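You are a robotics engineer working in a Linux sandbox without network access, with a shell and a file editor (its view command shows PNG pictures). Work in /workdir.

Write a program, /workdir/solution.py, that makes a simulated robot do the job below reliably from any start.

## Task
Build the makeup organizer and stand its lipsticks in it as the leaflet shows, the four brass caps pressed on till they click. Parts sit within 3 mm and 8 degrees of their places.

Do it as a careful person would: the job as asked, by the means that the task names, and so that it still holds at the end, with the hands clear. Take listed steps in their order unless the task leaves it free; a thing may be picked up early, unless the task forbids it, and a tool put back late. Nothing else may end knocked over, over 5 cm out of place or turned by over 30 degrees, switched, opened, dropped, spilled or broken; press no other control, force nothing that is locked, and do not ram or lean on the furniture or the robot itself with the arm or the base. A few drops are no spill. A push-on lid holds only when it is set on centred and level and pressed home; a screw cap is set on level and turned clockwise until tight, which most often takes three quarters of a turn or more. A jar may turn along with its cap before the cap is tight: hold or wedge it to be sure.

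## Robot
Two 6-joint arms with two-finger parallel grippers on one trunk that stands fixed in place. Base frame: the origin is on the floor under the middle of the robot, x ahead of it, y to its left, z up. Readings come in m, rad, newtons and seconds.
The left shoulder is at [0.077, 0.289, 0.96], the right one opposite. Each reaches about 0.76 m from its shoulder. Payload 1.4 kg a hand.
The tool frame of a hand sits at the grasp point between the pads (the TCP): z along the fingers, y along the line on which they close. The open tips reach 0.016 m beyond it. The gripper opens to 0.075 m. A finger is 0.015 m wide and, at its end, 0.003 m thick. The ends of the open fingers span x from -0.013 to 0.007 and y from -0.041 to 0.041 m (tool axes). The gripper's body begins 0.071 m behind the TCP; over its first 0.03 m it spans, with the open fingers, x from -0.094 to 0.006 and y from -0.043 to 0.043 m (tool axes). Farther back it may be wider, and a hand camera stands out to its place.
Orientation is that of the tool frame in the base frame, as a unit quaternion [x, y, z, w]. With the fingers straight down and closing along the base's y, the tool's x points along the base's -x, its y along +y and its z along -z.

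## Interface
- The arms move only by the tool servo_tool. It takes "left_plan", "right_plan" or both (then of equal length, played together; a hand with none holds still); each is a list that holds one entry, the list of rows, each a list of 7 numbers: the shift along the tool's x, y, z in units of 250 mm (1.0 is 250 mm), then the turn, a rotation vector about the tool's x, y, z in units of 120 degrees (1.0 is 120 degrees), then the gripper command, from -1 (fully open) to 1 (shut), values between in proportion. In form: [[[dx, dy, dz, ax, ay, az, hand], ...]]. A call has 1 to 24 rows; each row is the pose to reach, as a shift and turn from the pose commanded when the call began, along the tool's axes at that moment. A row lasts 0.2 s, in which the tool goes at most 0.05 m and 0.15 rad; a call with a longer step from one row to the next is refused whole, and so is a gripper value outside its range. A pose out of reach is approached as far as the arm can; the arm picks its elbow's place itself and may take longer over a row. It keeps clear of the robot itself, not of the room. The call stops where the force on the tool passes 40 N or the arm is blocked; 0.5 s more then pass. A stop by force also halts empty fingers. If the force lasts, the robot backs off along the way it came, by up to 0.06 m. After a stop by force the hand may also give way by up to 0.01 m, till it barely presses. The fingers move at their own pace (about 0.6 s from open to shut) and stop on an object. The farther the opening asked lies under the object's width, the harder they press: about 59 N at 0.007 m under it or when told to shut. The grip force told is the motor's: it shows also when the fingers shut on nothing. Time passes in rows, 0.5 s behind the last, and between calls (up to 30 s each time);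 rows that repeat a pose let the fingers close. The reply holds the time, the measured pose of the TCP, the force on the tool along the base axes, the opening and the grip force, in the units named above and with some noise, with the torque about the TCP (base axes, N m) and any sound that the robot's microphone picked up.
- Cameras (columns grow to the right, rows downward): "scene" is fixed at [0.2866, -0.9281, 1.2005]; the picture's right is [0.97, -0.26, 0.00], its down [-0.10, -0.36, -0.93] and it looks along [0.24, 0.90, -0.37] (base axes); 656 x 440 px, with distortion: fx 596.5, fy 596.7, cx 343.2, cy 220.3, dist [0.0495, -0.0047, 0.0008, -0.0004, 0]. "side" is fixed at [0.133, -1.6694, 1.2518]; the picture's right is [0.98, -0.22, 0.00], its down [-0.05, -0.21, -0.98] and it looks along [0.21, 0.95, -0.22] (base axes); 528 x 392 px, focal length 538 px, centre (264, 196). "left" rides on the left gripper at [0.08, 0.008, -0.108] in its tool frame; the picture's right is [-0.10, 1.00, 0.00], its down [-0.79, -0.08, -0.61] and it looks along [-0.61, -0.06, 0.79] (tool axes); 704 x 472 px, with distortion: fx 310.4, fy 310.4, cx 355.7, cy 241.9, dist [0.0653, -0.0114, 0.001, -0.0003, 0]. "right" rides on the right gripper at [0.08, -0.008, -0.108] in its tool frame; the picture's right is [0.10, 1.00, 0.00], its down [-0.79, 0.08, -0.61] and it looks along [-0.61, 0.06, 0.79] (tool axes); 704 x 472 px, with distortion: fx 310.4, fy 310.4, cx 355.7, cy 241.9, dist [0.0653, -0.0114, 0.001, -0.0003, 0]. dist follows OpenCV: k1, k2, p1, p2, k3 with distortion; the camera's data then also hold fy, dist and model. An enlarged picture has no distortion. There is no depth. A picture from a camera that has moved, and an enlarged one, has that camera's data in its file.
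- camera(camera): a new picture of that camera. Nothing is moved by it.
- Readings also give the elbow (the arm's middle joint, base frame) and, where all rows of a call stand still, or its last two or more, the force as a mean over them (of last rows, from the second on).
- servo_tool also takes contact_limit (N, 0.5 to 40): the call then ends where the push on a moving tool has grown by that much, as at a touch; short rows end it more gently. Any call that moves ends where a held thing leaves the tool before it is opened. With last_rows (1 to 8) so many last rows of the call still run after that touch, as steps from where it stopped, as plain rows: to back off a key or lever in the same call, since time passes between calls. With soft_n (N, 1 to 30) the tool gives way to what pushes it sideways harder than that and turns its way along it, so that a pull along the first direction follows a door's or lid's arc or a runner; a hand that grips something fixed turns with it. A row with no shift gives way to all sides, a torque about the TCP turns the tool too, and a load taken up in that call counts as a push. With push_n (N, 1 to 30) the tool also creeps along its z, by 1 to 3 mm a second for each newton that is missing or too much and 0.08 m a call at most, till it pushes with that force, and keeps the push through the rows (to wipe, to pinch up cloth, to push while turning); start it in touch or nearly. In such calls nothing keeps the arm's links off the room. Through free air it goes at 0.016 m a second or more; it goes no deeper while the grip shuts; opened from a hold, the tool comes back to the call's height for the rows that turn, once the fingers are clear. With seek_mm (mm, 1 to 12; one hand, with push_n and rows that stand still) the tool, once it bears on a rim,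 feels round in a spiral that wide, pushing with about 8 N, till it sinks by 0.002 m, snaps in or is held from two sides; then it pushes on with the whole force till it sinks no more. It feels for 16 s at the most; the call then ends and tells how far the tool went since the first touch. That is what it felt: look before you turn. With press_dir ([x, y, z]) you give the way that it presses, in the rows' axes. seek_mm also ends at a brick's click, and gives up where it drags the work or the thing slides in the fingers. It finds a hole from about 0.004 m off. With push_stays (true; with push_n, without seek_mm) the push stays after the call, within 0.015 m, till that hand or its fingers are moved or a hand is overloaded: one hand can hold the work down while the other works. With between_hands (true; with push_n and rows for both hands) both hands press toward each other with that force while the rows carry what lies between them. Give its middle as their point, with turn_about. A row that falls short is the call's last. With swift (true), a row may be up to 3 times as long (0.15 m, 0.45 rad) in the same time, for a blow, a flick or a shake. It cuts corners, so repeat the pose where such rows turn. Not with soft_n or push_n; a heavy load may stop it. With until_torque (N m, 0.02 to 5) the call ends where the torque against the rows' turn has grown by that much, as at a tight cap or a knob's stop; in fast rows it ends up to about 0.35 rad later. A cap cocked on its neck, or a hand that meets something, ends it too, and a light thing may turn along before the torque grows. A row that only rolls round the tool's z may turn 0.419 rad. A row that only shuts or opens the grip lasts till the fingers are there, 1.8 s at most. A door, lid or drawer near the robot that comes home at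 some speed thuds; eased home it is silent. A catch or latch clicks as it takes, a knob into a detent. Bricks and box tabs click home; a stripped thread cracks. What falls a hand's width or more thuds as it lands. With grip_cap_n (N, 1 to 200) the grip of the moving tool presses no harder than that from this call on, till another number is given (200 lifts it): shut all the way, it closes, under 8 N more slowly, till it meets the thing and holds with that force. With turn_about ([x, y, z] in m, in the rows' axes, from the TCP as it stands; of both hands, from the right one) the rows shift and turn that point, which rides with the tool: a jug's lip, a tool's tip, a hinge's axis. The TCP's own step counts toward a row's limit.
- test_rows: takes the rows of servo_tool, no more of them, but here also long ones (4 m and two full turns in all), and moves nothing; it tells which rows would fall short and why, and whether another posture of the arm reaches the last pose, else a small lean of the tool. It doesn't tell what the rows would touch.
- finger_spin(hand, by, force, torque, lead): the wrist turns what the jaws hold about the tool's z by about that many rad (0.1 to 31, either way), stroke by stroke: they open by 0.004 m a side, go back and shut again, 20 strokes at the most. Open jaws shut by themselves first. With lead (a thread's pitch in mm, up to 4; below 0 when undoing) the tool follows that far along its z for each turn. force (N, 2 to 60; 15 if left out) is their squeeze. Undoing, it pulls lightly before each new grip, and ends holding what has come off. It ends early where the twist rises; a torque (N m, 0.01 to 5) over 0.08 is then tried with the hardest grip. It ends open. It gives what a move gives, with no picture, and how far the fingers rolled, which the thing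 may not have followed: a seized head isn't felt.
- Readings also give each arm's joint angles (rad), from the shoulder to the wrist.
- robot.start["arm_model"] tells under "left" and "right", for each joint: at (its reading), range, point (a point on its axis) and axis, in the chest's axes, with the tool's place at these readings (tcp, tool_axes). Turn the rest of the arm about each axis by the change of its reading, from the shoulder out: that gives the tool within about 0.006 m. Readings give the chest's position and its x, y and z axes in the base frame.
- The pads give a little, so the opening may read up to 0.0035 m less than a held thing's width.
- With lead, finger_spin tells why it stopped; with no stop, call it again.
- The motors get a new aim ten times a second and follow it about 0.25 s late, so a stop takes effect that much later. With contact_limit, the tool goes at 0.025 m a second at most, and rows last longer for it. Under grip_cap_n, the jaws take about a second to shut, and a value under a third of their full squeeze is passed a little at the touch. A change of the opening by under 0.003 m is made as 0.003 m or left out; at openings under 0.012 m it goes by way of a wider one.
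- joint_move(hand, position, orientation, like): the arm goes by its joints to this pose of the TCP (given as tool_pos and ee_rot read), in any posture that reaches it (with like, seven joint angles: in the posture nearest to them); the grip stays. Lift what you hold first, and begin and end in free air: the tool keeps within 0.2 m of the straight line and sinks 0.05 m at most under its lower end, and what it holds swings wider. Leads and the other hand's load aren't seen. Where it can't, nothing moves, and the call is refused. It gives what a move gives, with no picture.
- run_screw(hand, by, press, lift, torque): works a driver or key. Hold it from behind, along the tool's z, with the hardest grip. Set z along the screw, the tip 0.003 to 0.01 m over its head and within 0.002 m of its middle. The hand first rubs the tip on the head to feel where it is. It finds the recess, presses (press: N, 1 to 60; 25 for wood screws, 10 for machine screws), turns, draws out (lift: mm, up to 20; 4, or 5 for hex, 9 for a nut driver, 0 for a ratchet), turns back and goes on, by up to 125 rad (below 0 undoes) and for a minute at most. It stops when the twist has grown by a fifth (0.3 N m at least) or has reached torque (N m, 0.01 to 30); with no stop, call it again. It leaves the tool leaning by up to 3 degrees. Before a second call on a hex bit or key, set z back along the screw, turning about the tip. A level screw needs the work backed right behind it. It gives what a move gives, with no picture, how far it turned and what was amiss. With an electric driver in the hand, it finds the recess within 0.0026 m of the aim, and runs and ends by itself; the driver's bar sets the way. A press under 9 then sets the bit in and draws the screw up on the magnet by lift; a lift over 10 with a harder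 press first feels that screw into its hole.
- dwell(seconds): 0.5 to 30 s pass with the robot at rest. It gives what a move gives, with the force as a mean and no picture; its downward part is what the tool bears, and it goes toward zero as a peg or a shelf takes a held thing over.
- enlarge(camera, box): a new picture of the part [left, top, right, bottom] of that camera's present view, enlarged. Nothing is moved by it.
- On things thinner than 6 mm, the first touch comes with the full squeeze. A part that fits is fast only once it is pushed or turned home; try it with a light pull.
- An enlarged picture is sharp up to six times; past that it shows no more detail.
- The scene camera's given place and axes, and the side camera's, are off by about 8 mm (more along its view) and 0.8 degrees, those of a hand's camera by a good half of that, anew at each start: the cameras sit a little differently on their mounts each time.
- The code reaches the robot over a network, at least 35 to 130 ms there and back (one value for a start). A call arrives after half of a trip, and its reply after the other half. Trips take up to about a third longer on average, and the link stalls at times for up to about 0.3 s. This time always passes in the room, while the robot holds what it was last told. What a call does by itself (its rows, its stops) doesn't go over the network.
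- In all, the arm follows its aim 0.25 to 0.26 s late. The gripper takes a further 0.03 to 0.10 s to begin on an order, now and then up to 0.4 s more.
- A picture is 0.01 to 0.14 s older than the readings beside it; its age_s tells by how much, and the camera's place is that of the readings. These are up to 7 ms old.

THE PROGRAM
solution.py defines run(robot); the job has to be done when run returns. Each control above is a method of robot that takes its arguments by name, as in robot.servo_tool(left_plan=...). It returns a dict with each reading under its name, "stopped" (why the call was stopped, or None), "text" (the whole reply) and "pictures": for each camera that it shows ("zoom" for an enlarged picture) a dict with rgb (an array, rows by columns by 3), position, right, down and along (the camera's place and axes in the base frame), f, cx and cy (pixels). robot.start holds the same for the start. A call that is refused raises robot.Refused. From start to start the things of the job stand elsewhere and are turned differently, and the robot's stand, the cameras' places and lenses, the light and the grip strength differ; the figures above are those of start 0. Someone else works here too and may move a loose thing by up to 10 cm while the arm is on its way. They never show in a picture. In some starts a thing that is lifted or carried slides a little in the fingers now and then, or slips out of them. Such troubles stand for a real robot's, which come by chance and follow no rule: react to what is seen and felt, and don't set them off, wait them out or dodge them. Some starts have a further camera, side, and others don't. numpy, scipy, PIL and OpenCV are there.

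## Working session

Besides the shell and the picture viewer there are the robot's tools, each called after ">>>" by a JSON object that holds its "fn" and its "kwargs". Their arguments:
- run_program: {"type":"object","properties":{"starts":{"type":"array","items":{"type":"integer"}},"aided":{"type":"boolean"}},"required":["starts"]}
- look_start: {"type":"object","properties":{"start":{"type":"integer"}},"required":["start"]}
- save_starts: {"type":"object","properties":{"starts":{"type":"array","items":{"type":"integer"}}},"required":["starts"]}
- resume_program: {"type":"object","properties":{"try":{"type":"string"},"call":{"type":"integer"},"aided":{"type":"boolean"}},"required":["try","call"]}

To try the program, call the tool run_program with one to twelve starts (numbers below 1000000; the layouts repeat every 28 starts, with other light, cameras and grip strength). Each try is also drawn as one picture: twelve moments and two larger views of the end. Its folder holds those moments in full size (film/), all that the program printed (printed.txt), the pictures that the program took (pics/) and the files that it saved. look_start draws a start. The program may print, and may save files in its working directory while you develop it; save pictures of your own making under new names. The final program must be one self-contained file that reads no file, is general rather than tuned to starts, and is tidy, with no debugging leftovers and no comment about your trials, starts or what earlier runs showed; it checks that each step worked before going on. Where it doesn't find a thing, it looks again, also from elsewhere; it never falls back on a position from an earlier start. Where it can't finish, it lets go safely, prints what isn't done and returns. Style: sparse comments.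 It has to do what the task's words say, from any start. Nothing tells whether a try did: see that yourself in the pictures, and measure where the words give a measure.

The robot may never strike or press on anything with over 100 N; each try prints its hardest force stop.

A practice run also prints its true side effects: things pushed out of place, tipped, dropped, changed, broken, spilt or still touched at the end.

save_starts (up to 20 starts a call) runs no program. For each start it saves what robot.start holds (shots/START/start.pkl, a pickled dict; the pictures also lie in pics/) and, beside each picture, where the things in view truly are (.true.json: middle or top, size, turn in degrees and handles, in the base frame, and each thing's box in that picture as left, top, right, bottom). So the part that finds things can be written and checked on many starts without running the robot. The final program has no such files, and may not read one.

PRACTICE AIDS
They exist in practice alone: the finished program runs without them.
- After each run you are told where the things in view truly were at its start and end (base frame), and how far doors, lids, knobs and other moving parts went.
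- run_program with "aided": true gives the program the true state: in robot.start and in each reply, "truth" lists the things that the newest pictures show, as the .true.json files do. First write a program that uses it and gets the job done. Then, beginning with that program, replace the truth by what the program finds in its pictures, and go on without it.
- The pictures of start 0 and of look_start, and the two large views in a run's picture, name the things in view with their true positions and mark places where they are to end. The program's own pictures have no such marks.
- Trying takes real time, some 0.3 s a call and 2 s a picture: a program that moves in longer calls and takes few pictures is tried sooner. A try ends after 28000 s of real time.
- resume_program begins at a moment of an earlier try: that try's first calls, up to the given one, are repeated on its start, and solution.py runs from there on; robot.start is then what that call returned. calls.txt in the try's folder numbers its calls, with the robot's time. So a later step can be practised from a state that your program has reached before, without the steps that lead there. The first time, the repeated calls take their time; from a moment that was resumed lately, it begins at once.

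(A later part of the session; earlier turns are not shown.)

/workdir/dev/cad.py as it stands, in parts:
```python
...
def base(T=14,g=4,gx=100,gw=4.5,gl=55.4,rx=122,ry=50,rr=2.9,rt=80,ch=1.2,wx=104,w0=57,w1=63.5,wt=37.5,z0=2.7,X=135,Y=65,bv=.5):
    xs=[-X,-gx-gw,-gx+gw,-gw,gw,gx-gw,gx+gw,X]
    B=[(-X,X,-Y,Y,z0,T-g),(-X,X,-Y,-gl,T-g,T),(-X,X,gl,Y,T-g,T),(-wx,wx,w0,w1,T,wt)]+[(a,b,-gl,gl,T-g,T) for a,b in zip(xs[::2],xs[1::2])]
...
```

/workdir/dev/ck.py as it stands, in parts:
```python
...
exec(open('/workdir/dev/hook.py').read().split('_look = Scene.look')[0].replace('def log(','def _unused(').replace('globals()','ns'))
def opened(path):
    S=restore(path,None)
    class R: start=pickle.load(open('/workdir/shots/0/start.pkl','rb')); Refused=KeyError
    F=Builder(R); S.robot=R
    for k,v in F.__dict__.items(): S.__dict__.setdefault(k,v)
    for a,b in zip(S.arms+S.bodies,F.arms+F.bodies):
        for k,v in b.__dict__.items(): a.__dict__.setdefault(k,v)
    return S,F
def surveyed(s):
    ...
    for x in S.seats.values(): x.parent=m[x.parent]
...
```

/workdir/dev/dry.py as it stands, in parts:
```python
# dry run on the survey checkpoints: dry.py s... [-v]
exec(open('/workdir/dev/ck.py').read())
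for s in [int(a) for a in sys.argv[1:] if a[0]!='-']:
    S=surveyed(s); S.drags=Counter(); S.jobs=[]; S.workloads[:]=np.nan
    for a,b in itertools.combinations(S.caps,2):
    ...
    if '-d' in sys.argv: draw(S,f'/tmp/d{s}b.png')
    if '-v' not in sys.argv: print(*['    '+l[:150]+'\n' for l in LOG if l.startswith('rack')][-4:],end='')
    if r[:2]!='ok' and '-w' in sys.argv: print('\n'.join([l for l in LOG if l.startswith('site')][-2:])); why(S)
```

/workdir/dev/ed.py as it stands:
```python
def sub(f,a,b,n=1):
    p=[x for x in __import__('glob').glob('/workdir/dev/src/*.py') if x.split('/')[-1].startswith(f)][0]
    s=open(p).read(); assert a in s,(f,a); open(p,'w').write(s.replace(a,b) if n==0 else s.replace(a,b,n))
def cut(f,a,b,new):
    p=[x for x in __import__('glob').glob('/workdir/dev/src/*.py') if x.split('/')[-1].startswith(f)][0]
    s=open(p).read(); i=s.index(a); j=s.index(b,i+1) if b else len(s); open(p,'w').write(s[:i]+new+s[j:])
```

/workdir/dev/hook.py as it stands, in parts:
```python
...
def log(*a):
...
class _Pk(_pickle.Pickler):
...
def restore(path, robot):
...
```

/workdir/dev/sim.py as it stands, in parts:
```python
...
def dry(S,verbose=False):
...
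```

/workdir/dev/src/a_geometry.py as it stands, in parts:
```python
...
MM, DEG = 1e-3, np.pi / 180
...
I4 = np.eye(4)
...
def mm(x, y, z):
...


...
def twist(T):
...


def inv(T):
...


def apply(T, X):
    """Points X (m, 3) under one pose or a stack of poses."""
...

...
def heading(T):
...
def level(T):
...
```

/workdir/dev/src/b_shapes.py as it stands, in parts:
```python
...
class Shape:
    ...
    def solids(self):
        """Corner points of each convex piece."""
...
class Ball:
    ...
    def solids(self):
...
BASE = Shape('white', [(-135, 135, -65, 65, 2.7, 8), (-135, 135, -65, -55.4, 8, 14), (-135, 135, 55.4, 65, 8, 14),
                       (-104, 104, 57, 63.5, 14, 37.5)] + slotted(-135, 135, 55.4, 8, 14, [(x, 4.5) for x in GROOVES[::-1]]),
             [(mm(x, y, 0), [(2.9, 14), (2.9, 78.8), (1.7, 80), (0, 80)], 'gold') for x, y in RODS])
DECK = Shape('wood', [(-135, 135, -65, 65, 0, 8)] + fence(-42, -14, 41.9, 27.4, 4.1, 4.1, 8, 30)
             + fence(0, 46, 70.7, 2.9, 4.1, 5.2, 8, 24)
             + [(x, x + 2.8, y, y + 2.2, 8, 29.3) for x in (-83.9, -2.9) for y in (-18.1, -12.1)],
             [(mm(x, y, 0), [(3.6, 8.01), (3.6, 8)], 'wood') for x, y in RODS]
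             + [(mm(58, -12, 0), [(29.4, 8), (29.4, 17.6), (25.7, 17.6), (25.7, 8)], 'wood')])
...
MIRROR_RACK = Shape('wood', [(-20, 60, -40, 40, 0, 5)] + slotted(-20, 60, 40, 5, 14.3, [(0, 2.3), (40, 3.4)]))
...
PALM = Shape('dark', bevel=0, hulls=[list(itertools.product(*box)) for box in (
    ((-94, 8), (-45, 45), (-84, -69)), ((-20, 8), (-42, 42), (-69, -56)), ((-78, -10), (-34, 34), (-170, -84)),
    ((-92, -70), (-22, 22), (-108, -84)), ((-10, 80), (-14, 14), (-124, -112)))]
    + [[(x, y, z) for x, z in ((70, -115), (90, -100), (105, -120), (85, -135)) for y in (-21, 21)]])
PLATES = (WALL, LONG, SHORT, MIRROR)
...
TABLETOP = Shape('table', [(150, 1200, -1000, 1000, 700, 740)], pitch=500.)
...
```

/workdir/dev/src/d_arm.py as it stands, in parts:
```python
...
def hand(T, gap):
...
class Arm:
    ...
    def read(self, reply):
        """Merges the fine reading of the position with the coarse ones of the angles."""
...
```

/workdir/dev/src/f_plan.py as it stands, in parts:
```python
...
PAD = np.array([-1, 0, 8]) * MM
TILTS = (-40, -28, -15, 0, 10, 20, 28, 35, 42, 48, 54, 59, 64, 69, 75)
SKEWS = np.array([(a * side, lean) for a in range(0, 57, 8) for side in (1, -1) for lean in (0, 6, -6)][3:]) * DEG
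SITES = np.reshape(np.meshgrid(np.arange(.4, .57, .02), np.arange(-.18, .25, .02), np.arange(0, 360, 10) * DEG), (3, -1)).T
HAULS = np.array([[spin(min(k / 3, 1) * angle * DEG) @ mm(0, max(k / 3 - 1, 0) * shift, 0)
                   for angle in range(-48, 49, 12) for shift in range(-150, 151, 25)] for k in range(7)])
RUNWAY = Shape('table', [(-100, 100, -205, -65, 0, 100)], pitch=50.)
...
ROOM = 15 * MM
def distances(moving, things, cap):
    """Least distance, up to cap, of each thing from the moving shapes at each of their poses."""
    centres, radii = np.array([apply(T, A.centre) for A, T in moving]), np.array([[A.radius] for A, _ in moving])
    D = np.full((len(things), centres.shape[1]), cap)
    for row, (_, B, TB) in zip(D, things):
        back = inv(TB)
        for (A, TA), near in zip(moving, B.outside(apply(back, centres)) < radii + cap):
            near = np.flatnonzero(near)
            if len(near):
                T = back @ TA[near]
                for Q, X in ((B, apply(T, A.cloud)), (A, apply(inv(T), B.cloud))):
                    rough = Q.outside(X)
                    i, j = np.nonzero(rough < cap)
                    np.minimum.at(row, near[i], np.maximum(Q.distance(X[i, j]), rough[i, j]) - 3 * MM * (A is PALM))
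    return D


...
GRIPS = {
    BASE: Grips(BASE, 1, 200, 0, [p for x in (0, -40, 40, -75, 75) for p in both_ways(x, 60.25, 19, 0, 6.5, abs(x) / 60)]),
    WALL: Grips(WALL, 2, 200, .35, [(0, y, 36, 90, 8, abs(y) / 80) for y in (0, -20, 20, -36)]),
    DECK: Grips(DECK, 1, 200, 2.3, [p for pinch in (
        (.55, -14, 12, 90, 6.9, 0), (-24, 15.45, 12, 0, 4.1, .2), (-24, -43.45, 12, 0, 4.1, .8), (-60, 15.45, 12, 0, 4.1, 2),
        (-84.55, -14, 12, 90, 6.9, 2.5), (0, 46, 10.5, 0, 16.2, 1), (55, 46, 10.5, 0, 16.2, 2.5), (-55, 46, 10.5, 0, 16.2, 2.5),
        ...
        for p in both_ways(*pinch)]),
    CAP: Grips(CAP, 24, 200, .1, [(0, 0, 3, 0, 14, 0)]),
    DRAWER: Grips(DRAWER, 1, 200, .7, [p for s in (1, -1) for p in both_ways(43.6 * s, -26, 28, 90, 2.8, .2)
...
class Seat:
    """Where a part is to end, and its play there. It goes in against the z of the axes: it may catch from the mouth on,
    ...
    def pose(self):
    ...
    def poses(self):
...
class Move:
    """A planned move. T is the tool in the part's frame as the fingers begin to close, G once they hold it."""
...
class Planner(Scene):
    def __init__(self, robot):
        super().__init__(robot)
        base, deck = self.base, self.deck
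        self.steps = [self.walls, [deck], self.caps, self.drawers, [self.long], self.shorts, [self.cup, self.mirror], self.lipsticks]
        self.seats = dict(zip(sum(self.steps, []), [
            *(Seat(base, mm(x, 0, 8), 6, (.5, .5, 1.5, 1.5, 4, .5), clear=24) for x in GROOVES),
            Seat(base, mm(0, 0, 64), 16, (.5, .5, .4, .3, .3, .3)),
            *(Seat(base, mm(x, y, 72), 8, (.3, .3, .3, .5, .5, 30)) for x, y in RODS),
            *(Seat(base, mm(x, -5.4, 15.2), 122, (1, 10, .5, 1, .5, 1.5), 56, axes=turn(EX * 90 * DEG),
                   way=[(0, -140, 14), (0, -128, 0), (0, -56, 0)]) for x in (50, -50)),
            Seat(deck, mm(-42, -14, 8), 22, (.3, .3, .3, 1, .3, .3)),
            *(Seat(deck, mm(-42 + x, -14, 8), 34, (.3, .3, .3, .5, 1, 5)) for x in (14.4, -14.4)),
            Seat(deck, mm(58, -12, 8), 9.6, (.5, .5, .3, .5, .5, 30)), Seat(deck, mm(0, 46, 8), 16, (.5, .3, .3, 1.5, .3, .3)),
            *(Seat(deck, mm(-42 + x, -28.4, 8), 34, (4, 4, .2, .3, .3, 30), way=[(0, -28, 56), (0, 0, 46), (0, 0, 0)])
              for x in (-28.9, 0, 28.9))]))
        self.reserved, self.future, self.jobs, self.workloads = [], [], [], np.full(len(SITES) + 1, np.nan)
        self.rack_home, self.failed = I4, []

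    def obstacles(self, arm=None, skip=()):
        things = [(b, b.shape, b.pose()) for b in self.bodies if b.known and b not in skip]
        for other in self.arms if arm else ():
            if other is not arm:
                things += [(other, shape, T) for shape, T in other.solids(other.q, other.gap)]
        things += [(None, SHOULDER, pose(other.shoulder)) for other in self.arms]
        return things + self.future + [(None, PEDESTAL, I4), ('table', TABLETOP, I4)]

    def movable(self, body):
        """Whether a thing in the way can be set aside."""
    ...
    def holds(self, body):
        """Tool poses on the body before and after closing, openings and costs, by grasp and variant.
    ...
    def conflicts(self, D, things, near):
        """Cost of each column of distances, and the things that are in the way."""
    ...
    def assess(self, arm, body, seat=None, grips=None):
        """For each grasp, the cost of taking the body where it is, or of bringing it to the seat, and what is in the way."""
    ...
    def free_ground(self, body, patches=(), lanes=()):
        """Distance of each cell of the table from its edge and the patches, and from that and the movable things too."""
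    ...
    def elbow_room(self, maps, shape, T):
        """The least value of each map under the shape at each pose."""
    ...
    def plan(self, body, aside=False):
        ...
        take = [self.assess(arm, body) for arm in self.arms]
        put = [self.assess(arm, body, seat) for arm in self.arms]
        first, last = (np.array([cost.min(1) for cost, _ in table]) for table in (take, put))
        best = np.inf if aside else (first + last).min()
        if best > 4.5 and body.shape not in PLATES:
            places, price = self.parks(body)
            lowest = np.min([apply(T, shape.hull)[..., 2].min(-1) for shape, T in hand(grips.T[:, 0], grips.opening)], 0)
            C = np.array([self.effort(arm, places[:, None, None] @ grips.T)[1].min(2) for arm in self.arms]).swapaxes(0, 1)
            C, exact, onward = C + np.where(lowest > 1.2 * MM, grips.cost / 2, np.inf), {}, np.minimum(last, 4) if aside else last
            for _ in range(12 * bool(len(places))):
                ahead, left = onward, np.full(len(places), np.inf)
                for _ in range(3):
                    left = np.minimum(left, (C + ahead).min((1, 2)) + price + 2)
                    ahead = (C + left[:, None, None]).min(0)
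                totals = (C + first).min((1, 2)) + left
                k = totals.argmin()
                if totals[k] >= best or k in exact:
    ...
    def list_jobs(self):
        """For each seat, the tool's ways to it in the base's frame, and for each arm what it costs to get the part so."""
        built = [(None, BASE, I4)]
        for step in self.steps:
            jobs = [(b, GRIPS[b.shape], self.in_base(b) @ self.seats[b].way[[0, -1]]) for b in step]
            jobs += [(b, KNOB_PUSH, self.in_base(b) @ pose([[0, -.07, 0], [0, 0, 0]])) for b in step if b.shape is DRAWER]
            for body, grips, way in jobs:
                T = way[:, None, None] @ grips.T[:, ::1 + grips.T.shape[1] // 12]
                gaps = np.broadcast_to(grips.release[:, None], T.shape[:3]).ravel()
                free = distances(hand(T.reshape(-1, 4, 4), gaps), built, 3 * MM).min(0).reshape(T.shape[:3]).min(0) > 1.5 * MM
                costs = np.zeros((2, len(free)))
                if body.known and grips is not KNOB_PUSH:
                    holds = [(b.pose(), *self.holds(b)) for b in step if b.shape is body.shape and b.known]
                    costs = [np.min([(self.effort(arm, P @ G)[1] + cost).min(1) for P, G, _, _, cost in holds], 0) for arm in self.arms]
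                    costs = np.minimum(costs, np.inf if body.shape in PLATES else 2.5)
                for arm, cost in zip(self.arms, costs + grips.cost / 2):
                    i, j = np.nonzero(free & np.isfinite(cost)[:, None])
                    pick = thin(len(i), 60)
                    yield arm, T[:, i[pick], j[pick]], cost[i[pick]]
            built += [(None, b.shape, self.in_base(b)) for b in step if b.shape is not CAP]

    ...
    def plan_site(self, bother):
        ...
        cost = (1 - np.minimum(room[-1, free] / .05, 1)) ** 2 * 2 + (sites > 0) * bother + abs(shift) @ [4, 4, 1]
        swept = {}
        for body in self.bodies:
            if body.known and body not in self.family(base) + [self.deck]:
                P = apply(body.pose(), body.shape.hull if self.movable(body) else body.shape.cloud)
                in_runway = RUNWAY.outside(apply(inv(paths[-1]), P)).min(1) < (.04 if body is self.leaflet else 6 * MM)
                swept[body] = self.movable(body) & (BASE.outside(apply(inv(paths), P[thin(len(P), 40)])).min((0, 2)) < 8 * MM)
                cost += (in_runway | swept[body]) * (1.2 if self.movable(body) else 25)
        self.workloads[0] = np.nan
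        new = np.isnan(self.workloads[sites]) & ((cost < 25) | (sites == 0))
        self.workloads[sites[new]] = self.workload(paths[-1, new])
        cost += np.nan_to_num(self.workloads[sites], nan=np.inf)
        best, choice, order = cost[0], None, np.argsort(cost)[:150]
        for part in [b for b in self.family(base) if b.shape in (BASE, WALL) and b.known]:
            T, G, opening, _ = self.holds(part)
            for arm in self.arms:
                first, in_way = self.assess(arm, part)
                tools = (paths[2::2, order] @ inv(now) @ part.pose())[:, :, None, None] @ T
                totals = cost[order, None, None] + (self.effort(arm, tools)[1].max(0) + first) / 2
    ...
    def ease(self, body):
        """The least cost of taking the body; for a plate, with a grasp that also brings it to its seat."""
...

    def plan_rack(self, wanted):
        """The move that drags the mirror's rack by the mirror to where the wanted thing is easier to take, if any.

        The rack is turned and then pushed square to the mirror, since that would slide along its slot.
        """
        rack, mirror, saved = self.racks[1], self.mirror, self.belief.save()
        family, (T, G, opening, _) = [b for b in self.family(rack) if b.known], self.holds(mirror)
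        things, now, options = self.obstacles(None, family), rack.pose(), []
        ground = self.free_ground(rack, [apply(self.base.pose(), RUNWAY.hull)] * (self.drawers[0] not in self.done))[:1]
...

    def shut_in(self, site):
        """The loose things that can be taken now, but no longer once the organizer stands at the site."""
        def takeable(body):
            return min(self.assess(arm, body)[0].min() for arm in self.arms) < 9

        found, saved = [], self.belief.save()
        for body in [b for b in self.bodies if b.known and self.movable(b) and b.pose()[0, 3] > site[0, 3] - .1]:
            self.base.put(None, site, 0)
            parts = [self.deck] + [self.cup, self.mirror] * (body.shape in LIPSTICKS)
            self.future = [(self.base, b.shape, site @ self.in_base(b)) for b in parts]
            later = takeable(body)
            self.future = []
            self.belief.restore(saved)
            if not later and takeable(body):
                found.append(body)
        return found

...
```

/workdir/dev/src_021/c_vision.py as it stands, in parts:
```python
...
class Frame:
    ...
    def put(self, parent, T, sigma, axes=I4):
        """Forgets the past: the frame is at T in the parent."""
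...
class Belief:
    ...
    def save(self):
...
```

```bash
cd /workdir; cat > /tmp/p5.py <<'E'
from ed import *
sub('f_',"rough[i, j]) - 3 * MM * (A is PALM))","rough[i, j]) - margin)")
sub('f_',"                T = back @ TA[near]\n","                T, margin = back @ TA[near], (A is PALM) * (-1.5 if B is TABLETOP else 3) * MM\n")
sub('f_',"TILTS = (-40, -28, -15, 0, 10, 20, 28, 35, 42, 48, 54, 59, 64, 69, 75)","TILTS = (-40, -28, -15, 0, 10, 20, 28, 35, 42, 47, 51, 54, 57, 61, 65, 70, 75)")
sub('f_',"[(0, 0, 3, 0, 14, 0)]","[(0, 0, 3, 0, 14, 0), (-2, 0, 5.7, 0, 14, 3)]")
sub('f_',"if b.known and b not in skip]","if b.known and b not in (*skip, *self.ignored)]")
sub('f_',"self.rack_home, self.failed = I4, []","self.rack_home, self.failed, self.ignored = I4, [], []")
sub('f_',"np.minimum(costs, np.inf if body.shape in PLATES else 2.5)","np.minimum(costs, np.inf if body.parent is self.racks[0] else 4 if body.parent else 2.5)")
cut('f_',"    def plan_rack(self","    def shut_in(self",'''    def good_holds(self, body, ignored):
        """The tool's poses in the best few grasps of a loose thing, were the ignored things not there."""
        self.ignored = ignored
        costs = np.array([self.assess(arm, body)[0] for arm in self.arms])
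        self.ignored = []
        _, i, j = np.unravel_index(np.argsort(costs.ravel())[:min((costs < 15).sum(), 4)], costs.shape)
        return body.pose() @ GRIPS[body.shape].T[i, j]

    def barred(self, tools, parts, places):
        """Whether the parts, standing at each of the places, are in the way of all the tool poses."""
        T = (inv(places)[:, None] @ tools).reshape(-1, 4, 4)
        return (distances(hand(T, .035), parts, 8 * MM).min(0).reshape(len(places), -1) < 6 * MM).all(1)

    def prospects(self, wanted, places):
        """A quick guess at the cost of taking the wanted thing, with the mirror's rack at each of the places."""
        rack = self.racks[1]
        family = [b for b in self.family(rack) if b.known]
        parts = [(b, b.shape, inv(rack.pose()) @ b.pose()) for b in family if b is not wanted]
        if wanted not in family:
            tools = self.good_holds(wanted, family)
            return np.where(self.barred(tools, parts, places) if len(tools) else np.ones(len(places)), np.inf, 2)
        T, G, opening, cost = self.holds(wanted)
        square = abs(heading(T @ inv(G))) < 4 * DEG
        T, opening, cost = inv(rack.pose()) @ wanted.pose() @ T[square], opening[square], cost[square]
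        free = distances(hand(T, opening), parts + [(None, TABLETOP, inv(rack.pose()))], 3 * MM).min(0) > 1.2 * MM
        tools = places[:, None] @ T[free]
        cost = cost[free] + np.min([self.effort(arm, tools)[1] for arm in self.arms], 0)
        best = np.arange(len(places))[:, None], np.argsort(cost)[:, :5]
        things = [t for t in self.obstacles(None, family)[:-1] if not self.movable(t[0])]
        clear = distances(hand(tools[best].reshape(-1, 4, 4), .02), things, 8 * MM).min(0) > 5 * MM
        return np.where(clear.reshape(len(places), -1), cost[best], np.inf).min(1, initial=np.inf)

    def plan_rack(self, wanted):
        """The move that drags the mirror's rack by the mirror to where the wanted thing is easier to take, if any.

        The rack is turned and then pushed square to the mirror, since that would slide along its slot.
        """
        rack, mirror, saved = self.racks[1], self.mirror, self.belief.save()
        family, (T, G, opening, _) = [b for b in self.family(rack) if b.known], self.holds(mirror)
        things, now, options = self.obstacles(None, family), rack.pose(), []
        ground = self.free_ground(rack, [apply(self.base.pose(), RUNWAY.hull)] * (self.drawers[0] not in self.done))[:1]
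        for arm in self.arms:
            first, in_way = self.assess(arm, mirror)
            for i, j in zip(*np.unravel_index(np.argsort(first.ravel())[:min(np.isfinite(first).sum(), 60)], first.shape)):
                held = level(mirror.pose() @ T[i, j] @ inv(G[i, j]))
                paths = held @ HAULS @ inv(level(mirror.pose())) @ now
                tools = held @ HAULS @ inv(held) @ mirror.pose() @ T[i, j]
                change = twist(inv(now) @ paths[-1])
                cost = (first[i, j] + self.effort(arm, tools[2::2])[1].max(0)) / 2 + abs(change) @ [8, 8, 0, 0, 0, .5]
                cost[self.elbow_room(ground, MIRROR_RACK, paths[-1])[0] < 0] += 3
                keys = np.rint(change / [.015, .015, 1, 1, 1, 8 * DEG]) @ [1, 1e2, 0, 0, 0, 1e4]
                options += [(cost[k], keys[k], arm, i, j, paths[:, k], tools[:, k], in_way[i, j]) for k in np.flatnonzero(cost < np.inf)]
        places = {option[1]: option[5][-1] for option in options}
        guesses = dict(zip(places, self.prospects(wanted, np.array(list(places.values()))))) if places else {}
        best, choice, needs = min(self.ease(wanted) - 1, 40), None, {}
        for cost, key, arm, i, j, path, tools, in_way in sorted(options, key=lambda option: option[0] + guesses[option[1]])[:1500]:
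            if cost + guesses[key] >= best or len(needs) > 8:
                break
            if cost + needs.get(key, 0) >= best:
                continue
            q, effort = self.effort(arm, tools, True)
            swept = distances([(b.shape, path @ inv(now) @ b.pose()) for b in family], things, ROOM).min(1, keepdims=True) + 2 * MM
            swept[-1] = ROOM
            D = np.minimum(swept, distances(arm.solids(q, 0 * q[:, 0]), things, ROOM).min(1, keepdims=True))
            extra, hit = self.conflicts(D, things, ['table'])
            cost += extra[0]
            if cost + guesses[key] < best and effort.max() < np.inf and wanted not in in_way + hit[0]:
                if key not in needs:
                    rack.put(None, path[-1], 0)
                    needs[key] = self.ease(wanted)
                    self.belief.restore(saved)
                if cost + needs[key] < best:
                    goal = Seat(None, path[-1] @ inv(now) @ mirror.pose())
                    best, choice = cost + needs[key], (Move(arm, mirror, i, T[i, j], G[i, j], opening[i, j], goal, in_way + hit[0]), path)
        log('rack for', wanted.name, 'now %.1f best %.1f tried %d of %d/%d' % (self.ease(wanted), best, len(needs), np.isfinite(list(guesses.values())).sum(), len(places)), *([choice[0].arm.name, twist(inv(now) @ choice[1][-1])[[0, 1, 5]] / [MM, MM, DEG], 'skew %.0f' % (heading(inv(now) @ choice[1][0]) / DEG), [b.name for b in choice[0].in_way]] if choice else []))
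        return choice

''')
sub('f_',"""        self.workloads[0] = np.nan
        new = np.isnan(self.workloads[sites]) & ((cost < 25) | (sites == 0))
""","""        for body in [b for b in self.bodies if b.known and self.movable(b) and b.pose()[0, 3] > .55 and self.ease(b) > 15]:
            tools = self.good_holds(body, self.family(base) + self.family(self.racks[1]) + self.walls)
            if len(tools):
                cost += 100 * self.barred(tools, [(None, BASE, I4)], paths[-1]) + 15 * self.barred(tools, [(None, DECK, mm(0, 0, 64))], paths[-1])
        self.workloads[0] = np.nan
        new = np.isnan(self.workloads[sites]) & ((cost < cost.min() + 25) | (sites == 0))
""")
sub('f_',"for arm in self.arms) < 9\n","for arm in self.arms) < 12\n")
E
PYTHONPATH=dev python /tmp/p5.py
cat > dev/dryall.sh <<'E'
# dryall.sh "starts a" "starts b" flags
export OMP_NUM_THREADS=1 OPENBLAS_NUM_THREADS=1; cd /workdir
python dev/dry.py $1 $3 > /tmp/o1 2>&1 & python dev/dry.py $2 $3 > /tmp/o2 2>&1; wait
E
timeout 570 sh dev/dryall.sh "2 9 12 25" "8 16 7 15" "-w -d"; cat /tmp/o1 /tmp/o2 | cut -c1-200
```

```text
2 no room for the cap                moves 2 parks 1 drags 1 base 0.48 0.20 130 rack 0 mm 0 deg worst 0.0   27s
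site: stay 172.9 best 68.5 ideal 68.2 left base [0.48 0.2 ] 130 []
site: stay 64.6 best 36.1 ideal 35.8 left base [0.5  0.06] 170 []
    wall [ 0.52 -0.05] left min 0.6 n 40 {'orange lipstick': 19}
    wall seat left min 0.2 n 56 {'base': 18, 'red lipstick': 2}
    wall [ 0.52 -0.05] right min 0.3 n 48 {'orange lipstick': 19}
    wall seat right min 1.6 n 24 {'base': 16}
    wall [ 0.52 -0.1 ] left min 0.9 n 34 {'purple lipstick': 30, 'orange lipstick': 16}
    wall seat left min 0.2 n 59 {}
    wall [ 0.52 -0.1 ] right min 0.3 n 50 {'purple lipstick': 31, 'orange lipstick': 16}
    wall seat right min 0.9 n 31 {}
    wall [ 0.52 -0.14] left min 1.2 n 24 {'purple lipstick': 12}
    wall seat left min 0.5 n 53 {'base': 23}
    wall [ 0.52 -0.14] right min 0.2 n 52 {'purple lipstick': 13}
    wall seat right min 1.0 n 34 {'base': 17}
9 ok                                 moves 25 parks 3 drags 2 base 0.48 -0.04 160 rack 33 mm -43 deg worst 4.4 red lipst  163s
    rack for cap now inf best 3.5 tried 1 of 270/527 right [ -6.99  45.38 -44.  ] skew -56 []
12 no room for the purple lipstick    moves 5 parks 3 drags 1 base 0.52 0.16 -129 rack 0 mm 0 deg worst 1.1 wall left  46s
site: stay 197.5 best 34.2 ideal 33.8 left wall [0.52 0.16] -130 []
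site: stay 30.5 best 30.5 ideal 30.5
    wall [ 0.48 -0.12] left min 0.7 n 38 {'red lipstick': 6}
    wall seat left min 0.2 n 52 {}
    wall [ 0.48 -0.12] right min 0.2 n 52 {'red lipstick': 6}
    wall seat right min inf n 0 {}
    wall [ 0.48 -0.16] left min 1.0 n 31 {}
    wall seat left min 0.2 n 49 {'base': 17}
    wall [ 0.48 -0.16] right min 0.2 n 53 {}
    wall seat right min inf n 0 {}
25 no way to move the deck            moves 8 parks 4 drags 1 base 0.44 0.04 -69 rack 0 mm 0 deg worst 0.9 wall righ  107s
site: stay 172.6 best 31.6 ideal 31.2 right wall [0.44 0.04] -70 []
site: stay 28.5 best 28.5 ideal 28.5
    deck [0.7  0.46] left min 2.0 n 12 {'drawer': 9}
    deck seat left min 0.3 n 82 {None: 1}
    deck [0.7  0.46] right min inf n 0 {}
    deck seat right min 0.3 n 35 {}
8 no way to move the long divider    moves 17 parks 3 drags 2 base 0.46 -0.12 169 rack 59 mm 52 deg worst 2.3 cap right  106s
    rack for cap now inf best 3.3 tried 1 of 392/647 right [-15.32 -70.87  52.  ] skew 40 []
     rack for long divider now inf best 40.0 tried 0 of 0/345
site: stay 23.1 best 23.1 ideal 23.1
site: stay 23.1 best 23.1 ideal 23.1
    long divider [ 0.57 -0.36] left min inf n 0 {}
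    long divider seat left min 1.0 n 24 {'deck': 11, 'wall': 3, 'drawer': 5}
    long divider [ 0.57 -0.36] right min inf n 1627 {'mirror': 1608, 'wall rack': 810, 'deck': 165, 'drawer': 85, 'base': 135, 'short divider': 214, 'wall': 63, 'purple lipstick': 34, 'cap': 41}
    long divider seat right min 0.3 n 38 {'deck': 11, 'wall': 3, 'drawer': 5}
16 no way to move the long divider    moves 17 parks 4 drags 2 base 0.46 -0.02 -90 rack 25 mm 0 deg worst 1.9 deck left  160s
    rack for long divider now inf best 4.7 tried 9 of 99/316 right [25.  0. -0.] skew -0 []
     rack for long divider now inf best 40.0 tried 0 of 0/386
site: stay 55.5 best 26.9 ideal 26.5 right wall [ 0.46 -0.02] -90 []
site: stay 24.0 best 24.0 ideal 24.0
    long divider [ 0.67 -0.31] left min inf n 0 {}
    long divider seat left min 0.4 n 43 {}
    long divider [ 0.67 -0.31] right min inf n 660 {'short divider': 482, 'mirror': 635, 'wall rack': 339}
    long divider seat right min 0.4 n 36 {'deck': 11, 'wall': 3, 'drawer': 5}
7 no way to move the long divider    moves 15 parks 1 drags 2 base 0.52 0.14 -150 rack 71 mm -40 deg worst 3.1 cap left   82s
```

```bash
cd /workdir; cat > /tmp/p6.py <<'E'
from ed import *
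sub('f_',"for lean in (0, 6, -6)][3:]","for lean in (0, 9.5, -9.5)][3:]")
sub('f_',"np.where(lowest > 1.2 * MM, grips.cost / 2, np.inf)","np.where(lowest > -.3 * MM, grips.cost / 2, np.inf)")
E
PYTHONPATH=dev python /tmp/p6.py
python - <<'E'
s=open('/workdir/dev/dry.py').read()
s=s.replace("    S=surveyed(s); S.drags","    S=surveyed(s); S.drags").replace("    if r[:2]!='ok' and","    if r[:2]!='ok': S.robot=None; _Pk(open(f'/tmp/fail{s}.pkl','wb')).dump(S)\n    if r[:2]!='ok' and")
s=s.replace("[-4:],end='')","[-4:],end='',flush=True)")
open('/workdir/dev/dry.py','w').write(s)
s=open('/workdir/dev/ck.py').read()
s=s.replace("def opened","class Recorder: pass\ndef opened")
open('/workdir/dev/ck.py','w').write(s)
E
timeout 575 sh dev/dryall.sh "2 12 25 22" "8 16 7 15" "-d"; cat /tmp/o1 /tmp/o2 | cut -c1-200
```

```text
2 no room for the cap                moves 2 parks 1 drags 1 base 0.48 0.20 130 rack 0 mm 0 deg worst 0.0   31s
12 no way to move the deck            moves 9 parks 5 drags 1 base 0.52 0.16 -129 rack 0 mm 0 deg worst 2.2 wall left  63s
25 no way to move the mirror          moves 21 parks 4 drags 1 base 0.44 0.04 -69 rack 11 mm -31 deg worst 2.9 long divi  166s
    rack for mirror now inf best 40.0 tried 9 of 266/308
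22 no way to move the deck            moves 8 parks 4 drags 1 base 0.46 0.04 -90 rack 0 mm 0 deg worst 1.7 wall righ  122s
8 no way to move the long divider    moves 17 parks 3 drags 2 base 0.46 -0.12 169 rack 58 mm 48 deg worst 2.4 cap right  128s
    rack for cap now inf best 3.4 tried 1 of 334/587 right [-20.14 -66.83  48.  ] skew 24 []
     rack for long divider now inf best 40.0 tried 0 of 0/360
16 ok                                 moves 24 parks 4 drags 1 base 0.46 -0.02 -90 rack 8 mm -23 deg worst 2.6 purple li  123s
7 no way to move the long divider    moves 15 parks 1 drags 2 base 0.52 0.14 -150 rack 71 mm -40 deg worst 3.1 cap left   82s
    rack for cap now inf best 3.6 tried 1 of 237/787 right [ 67.71 -21.6  -40.  ] skew -16 []
     rack for long divider now inf best 40.0 tried 0 of 0/324
15 ok                                 moves 26 parks 5 drags 1 base 0.46 -0.04 -89 rack 16 mm -47 deg worst 2.6 mirror ri  169s
```

```bash
cd /workdir; ls dev dev/src runs | head -80; wc dev/src/*.py dev/hook.py
```

```text
dev:
arm.py
build.sh
cad.py
cadfit.py
calib1.py
calib2.py
calib3.py
calib4.py
ck.py
core.py
dry.py
dryall.sh
dyn.py
ed.py
fake.py
hook.py
kin.py
l.sh
lag.py
lib0.py
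mont.py
moves.py
replay.py
sim.py
src
src_021
src_bak1
truth.py
v0.py

dev/src:
a_geometry.py
b_shapes.py
c_vision.py
d_arm.py
e_scene.py
f_plan.py
fz_fit.py
g_work.py

runs:
003_start10
004_start0
005_start0
005_start28
006_start0
007_start0
007_start15
007_start3
007_start4
008_start10
008_start15
009_start1
009_start11
009_start12
009_start20
009_start21
009_start4
009_start6
009_start7
010_start0
010_start2
011_start0
012_start0
013_start0
014_start0
015_start0
016_start0
017_start0
018_start0
019_start0
020_start0
021_start1
021_start10
021_start13
021_start14
021_start15
021_start17
021_start2
   105    408   2766 dev/src/a_geometry.py
   235   2104  13791 dev/src/b_shapes.py
   296   1966  15420 dev/src/c_vision.py
   253   1726  13859 dev/src/d_arm.py
   308   2045  17763 dev/src/e_scene.py
   523   4653  34976 dev/src/f_plan.py
   114    791   5908 dev/src/fz_fit.py
   450   2470  22259 dev/src/g_work.py
   106    660   6220 dev/hook.py
  2390  16823 132962 total
```

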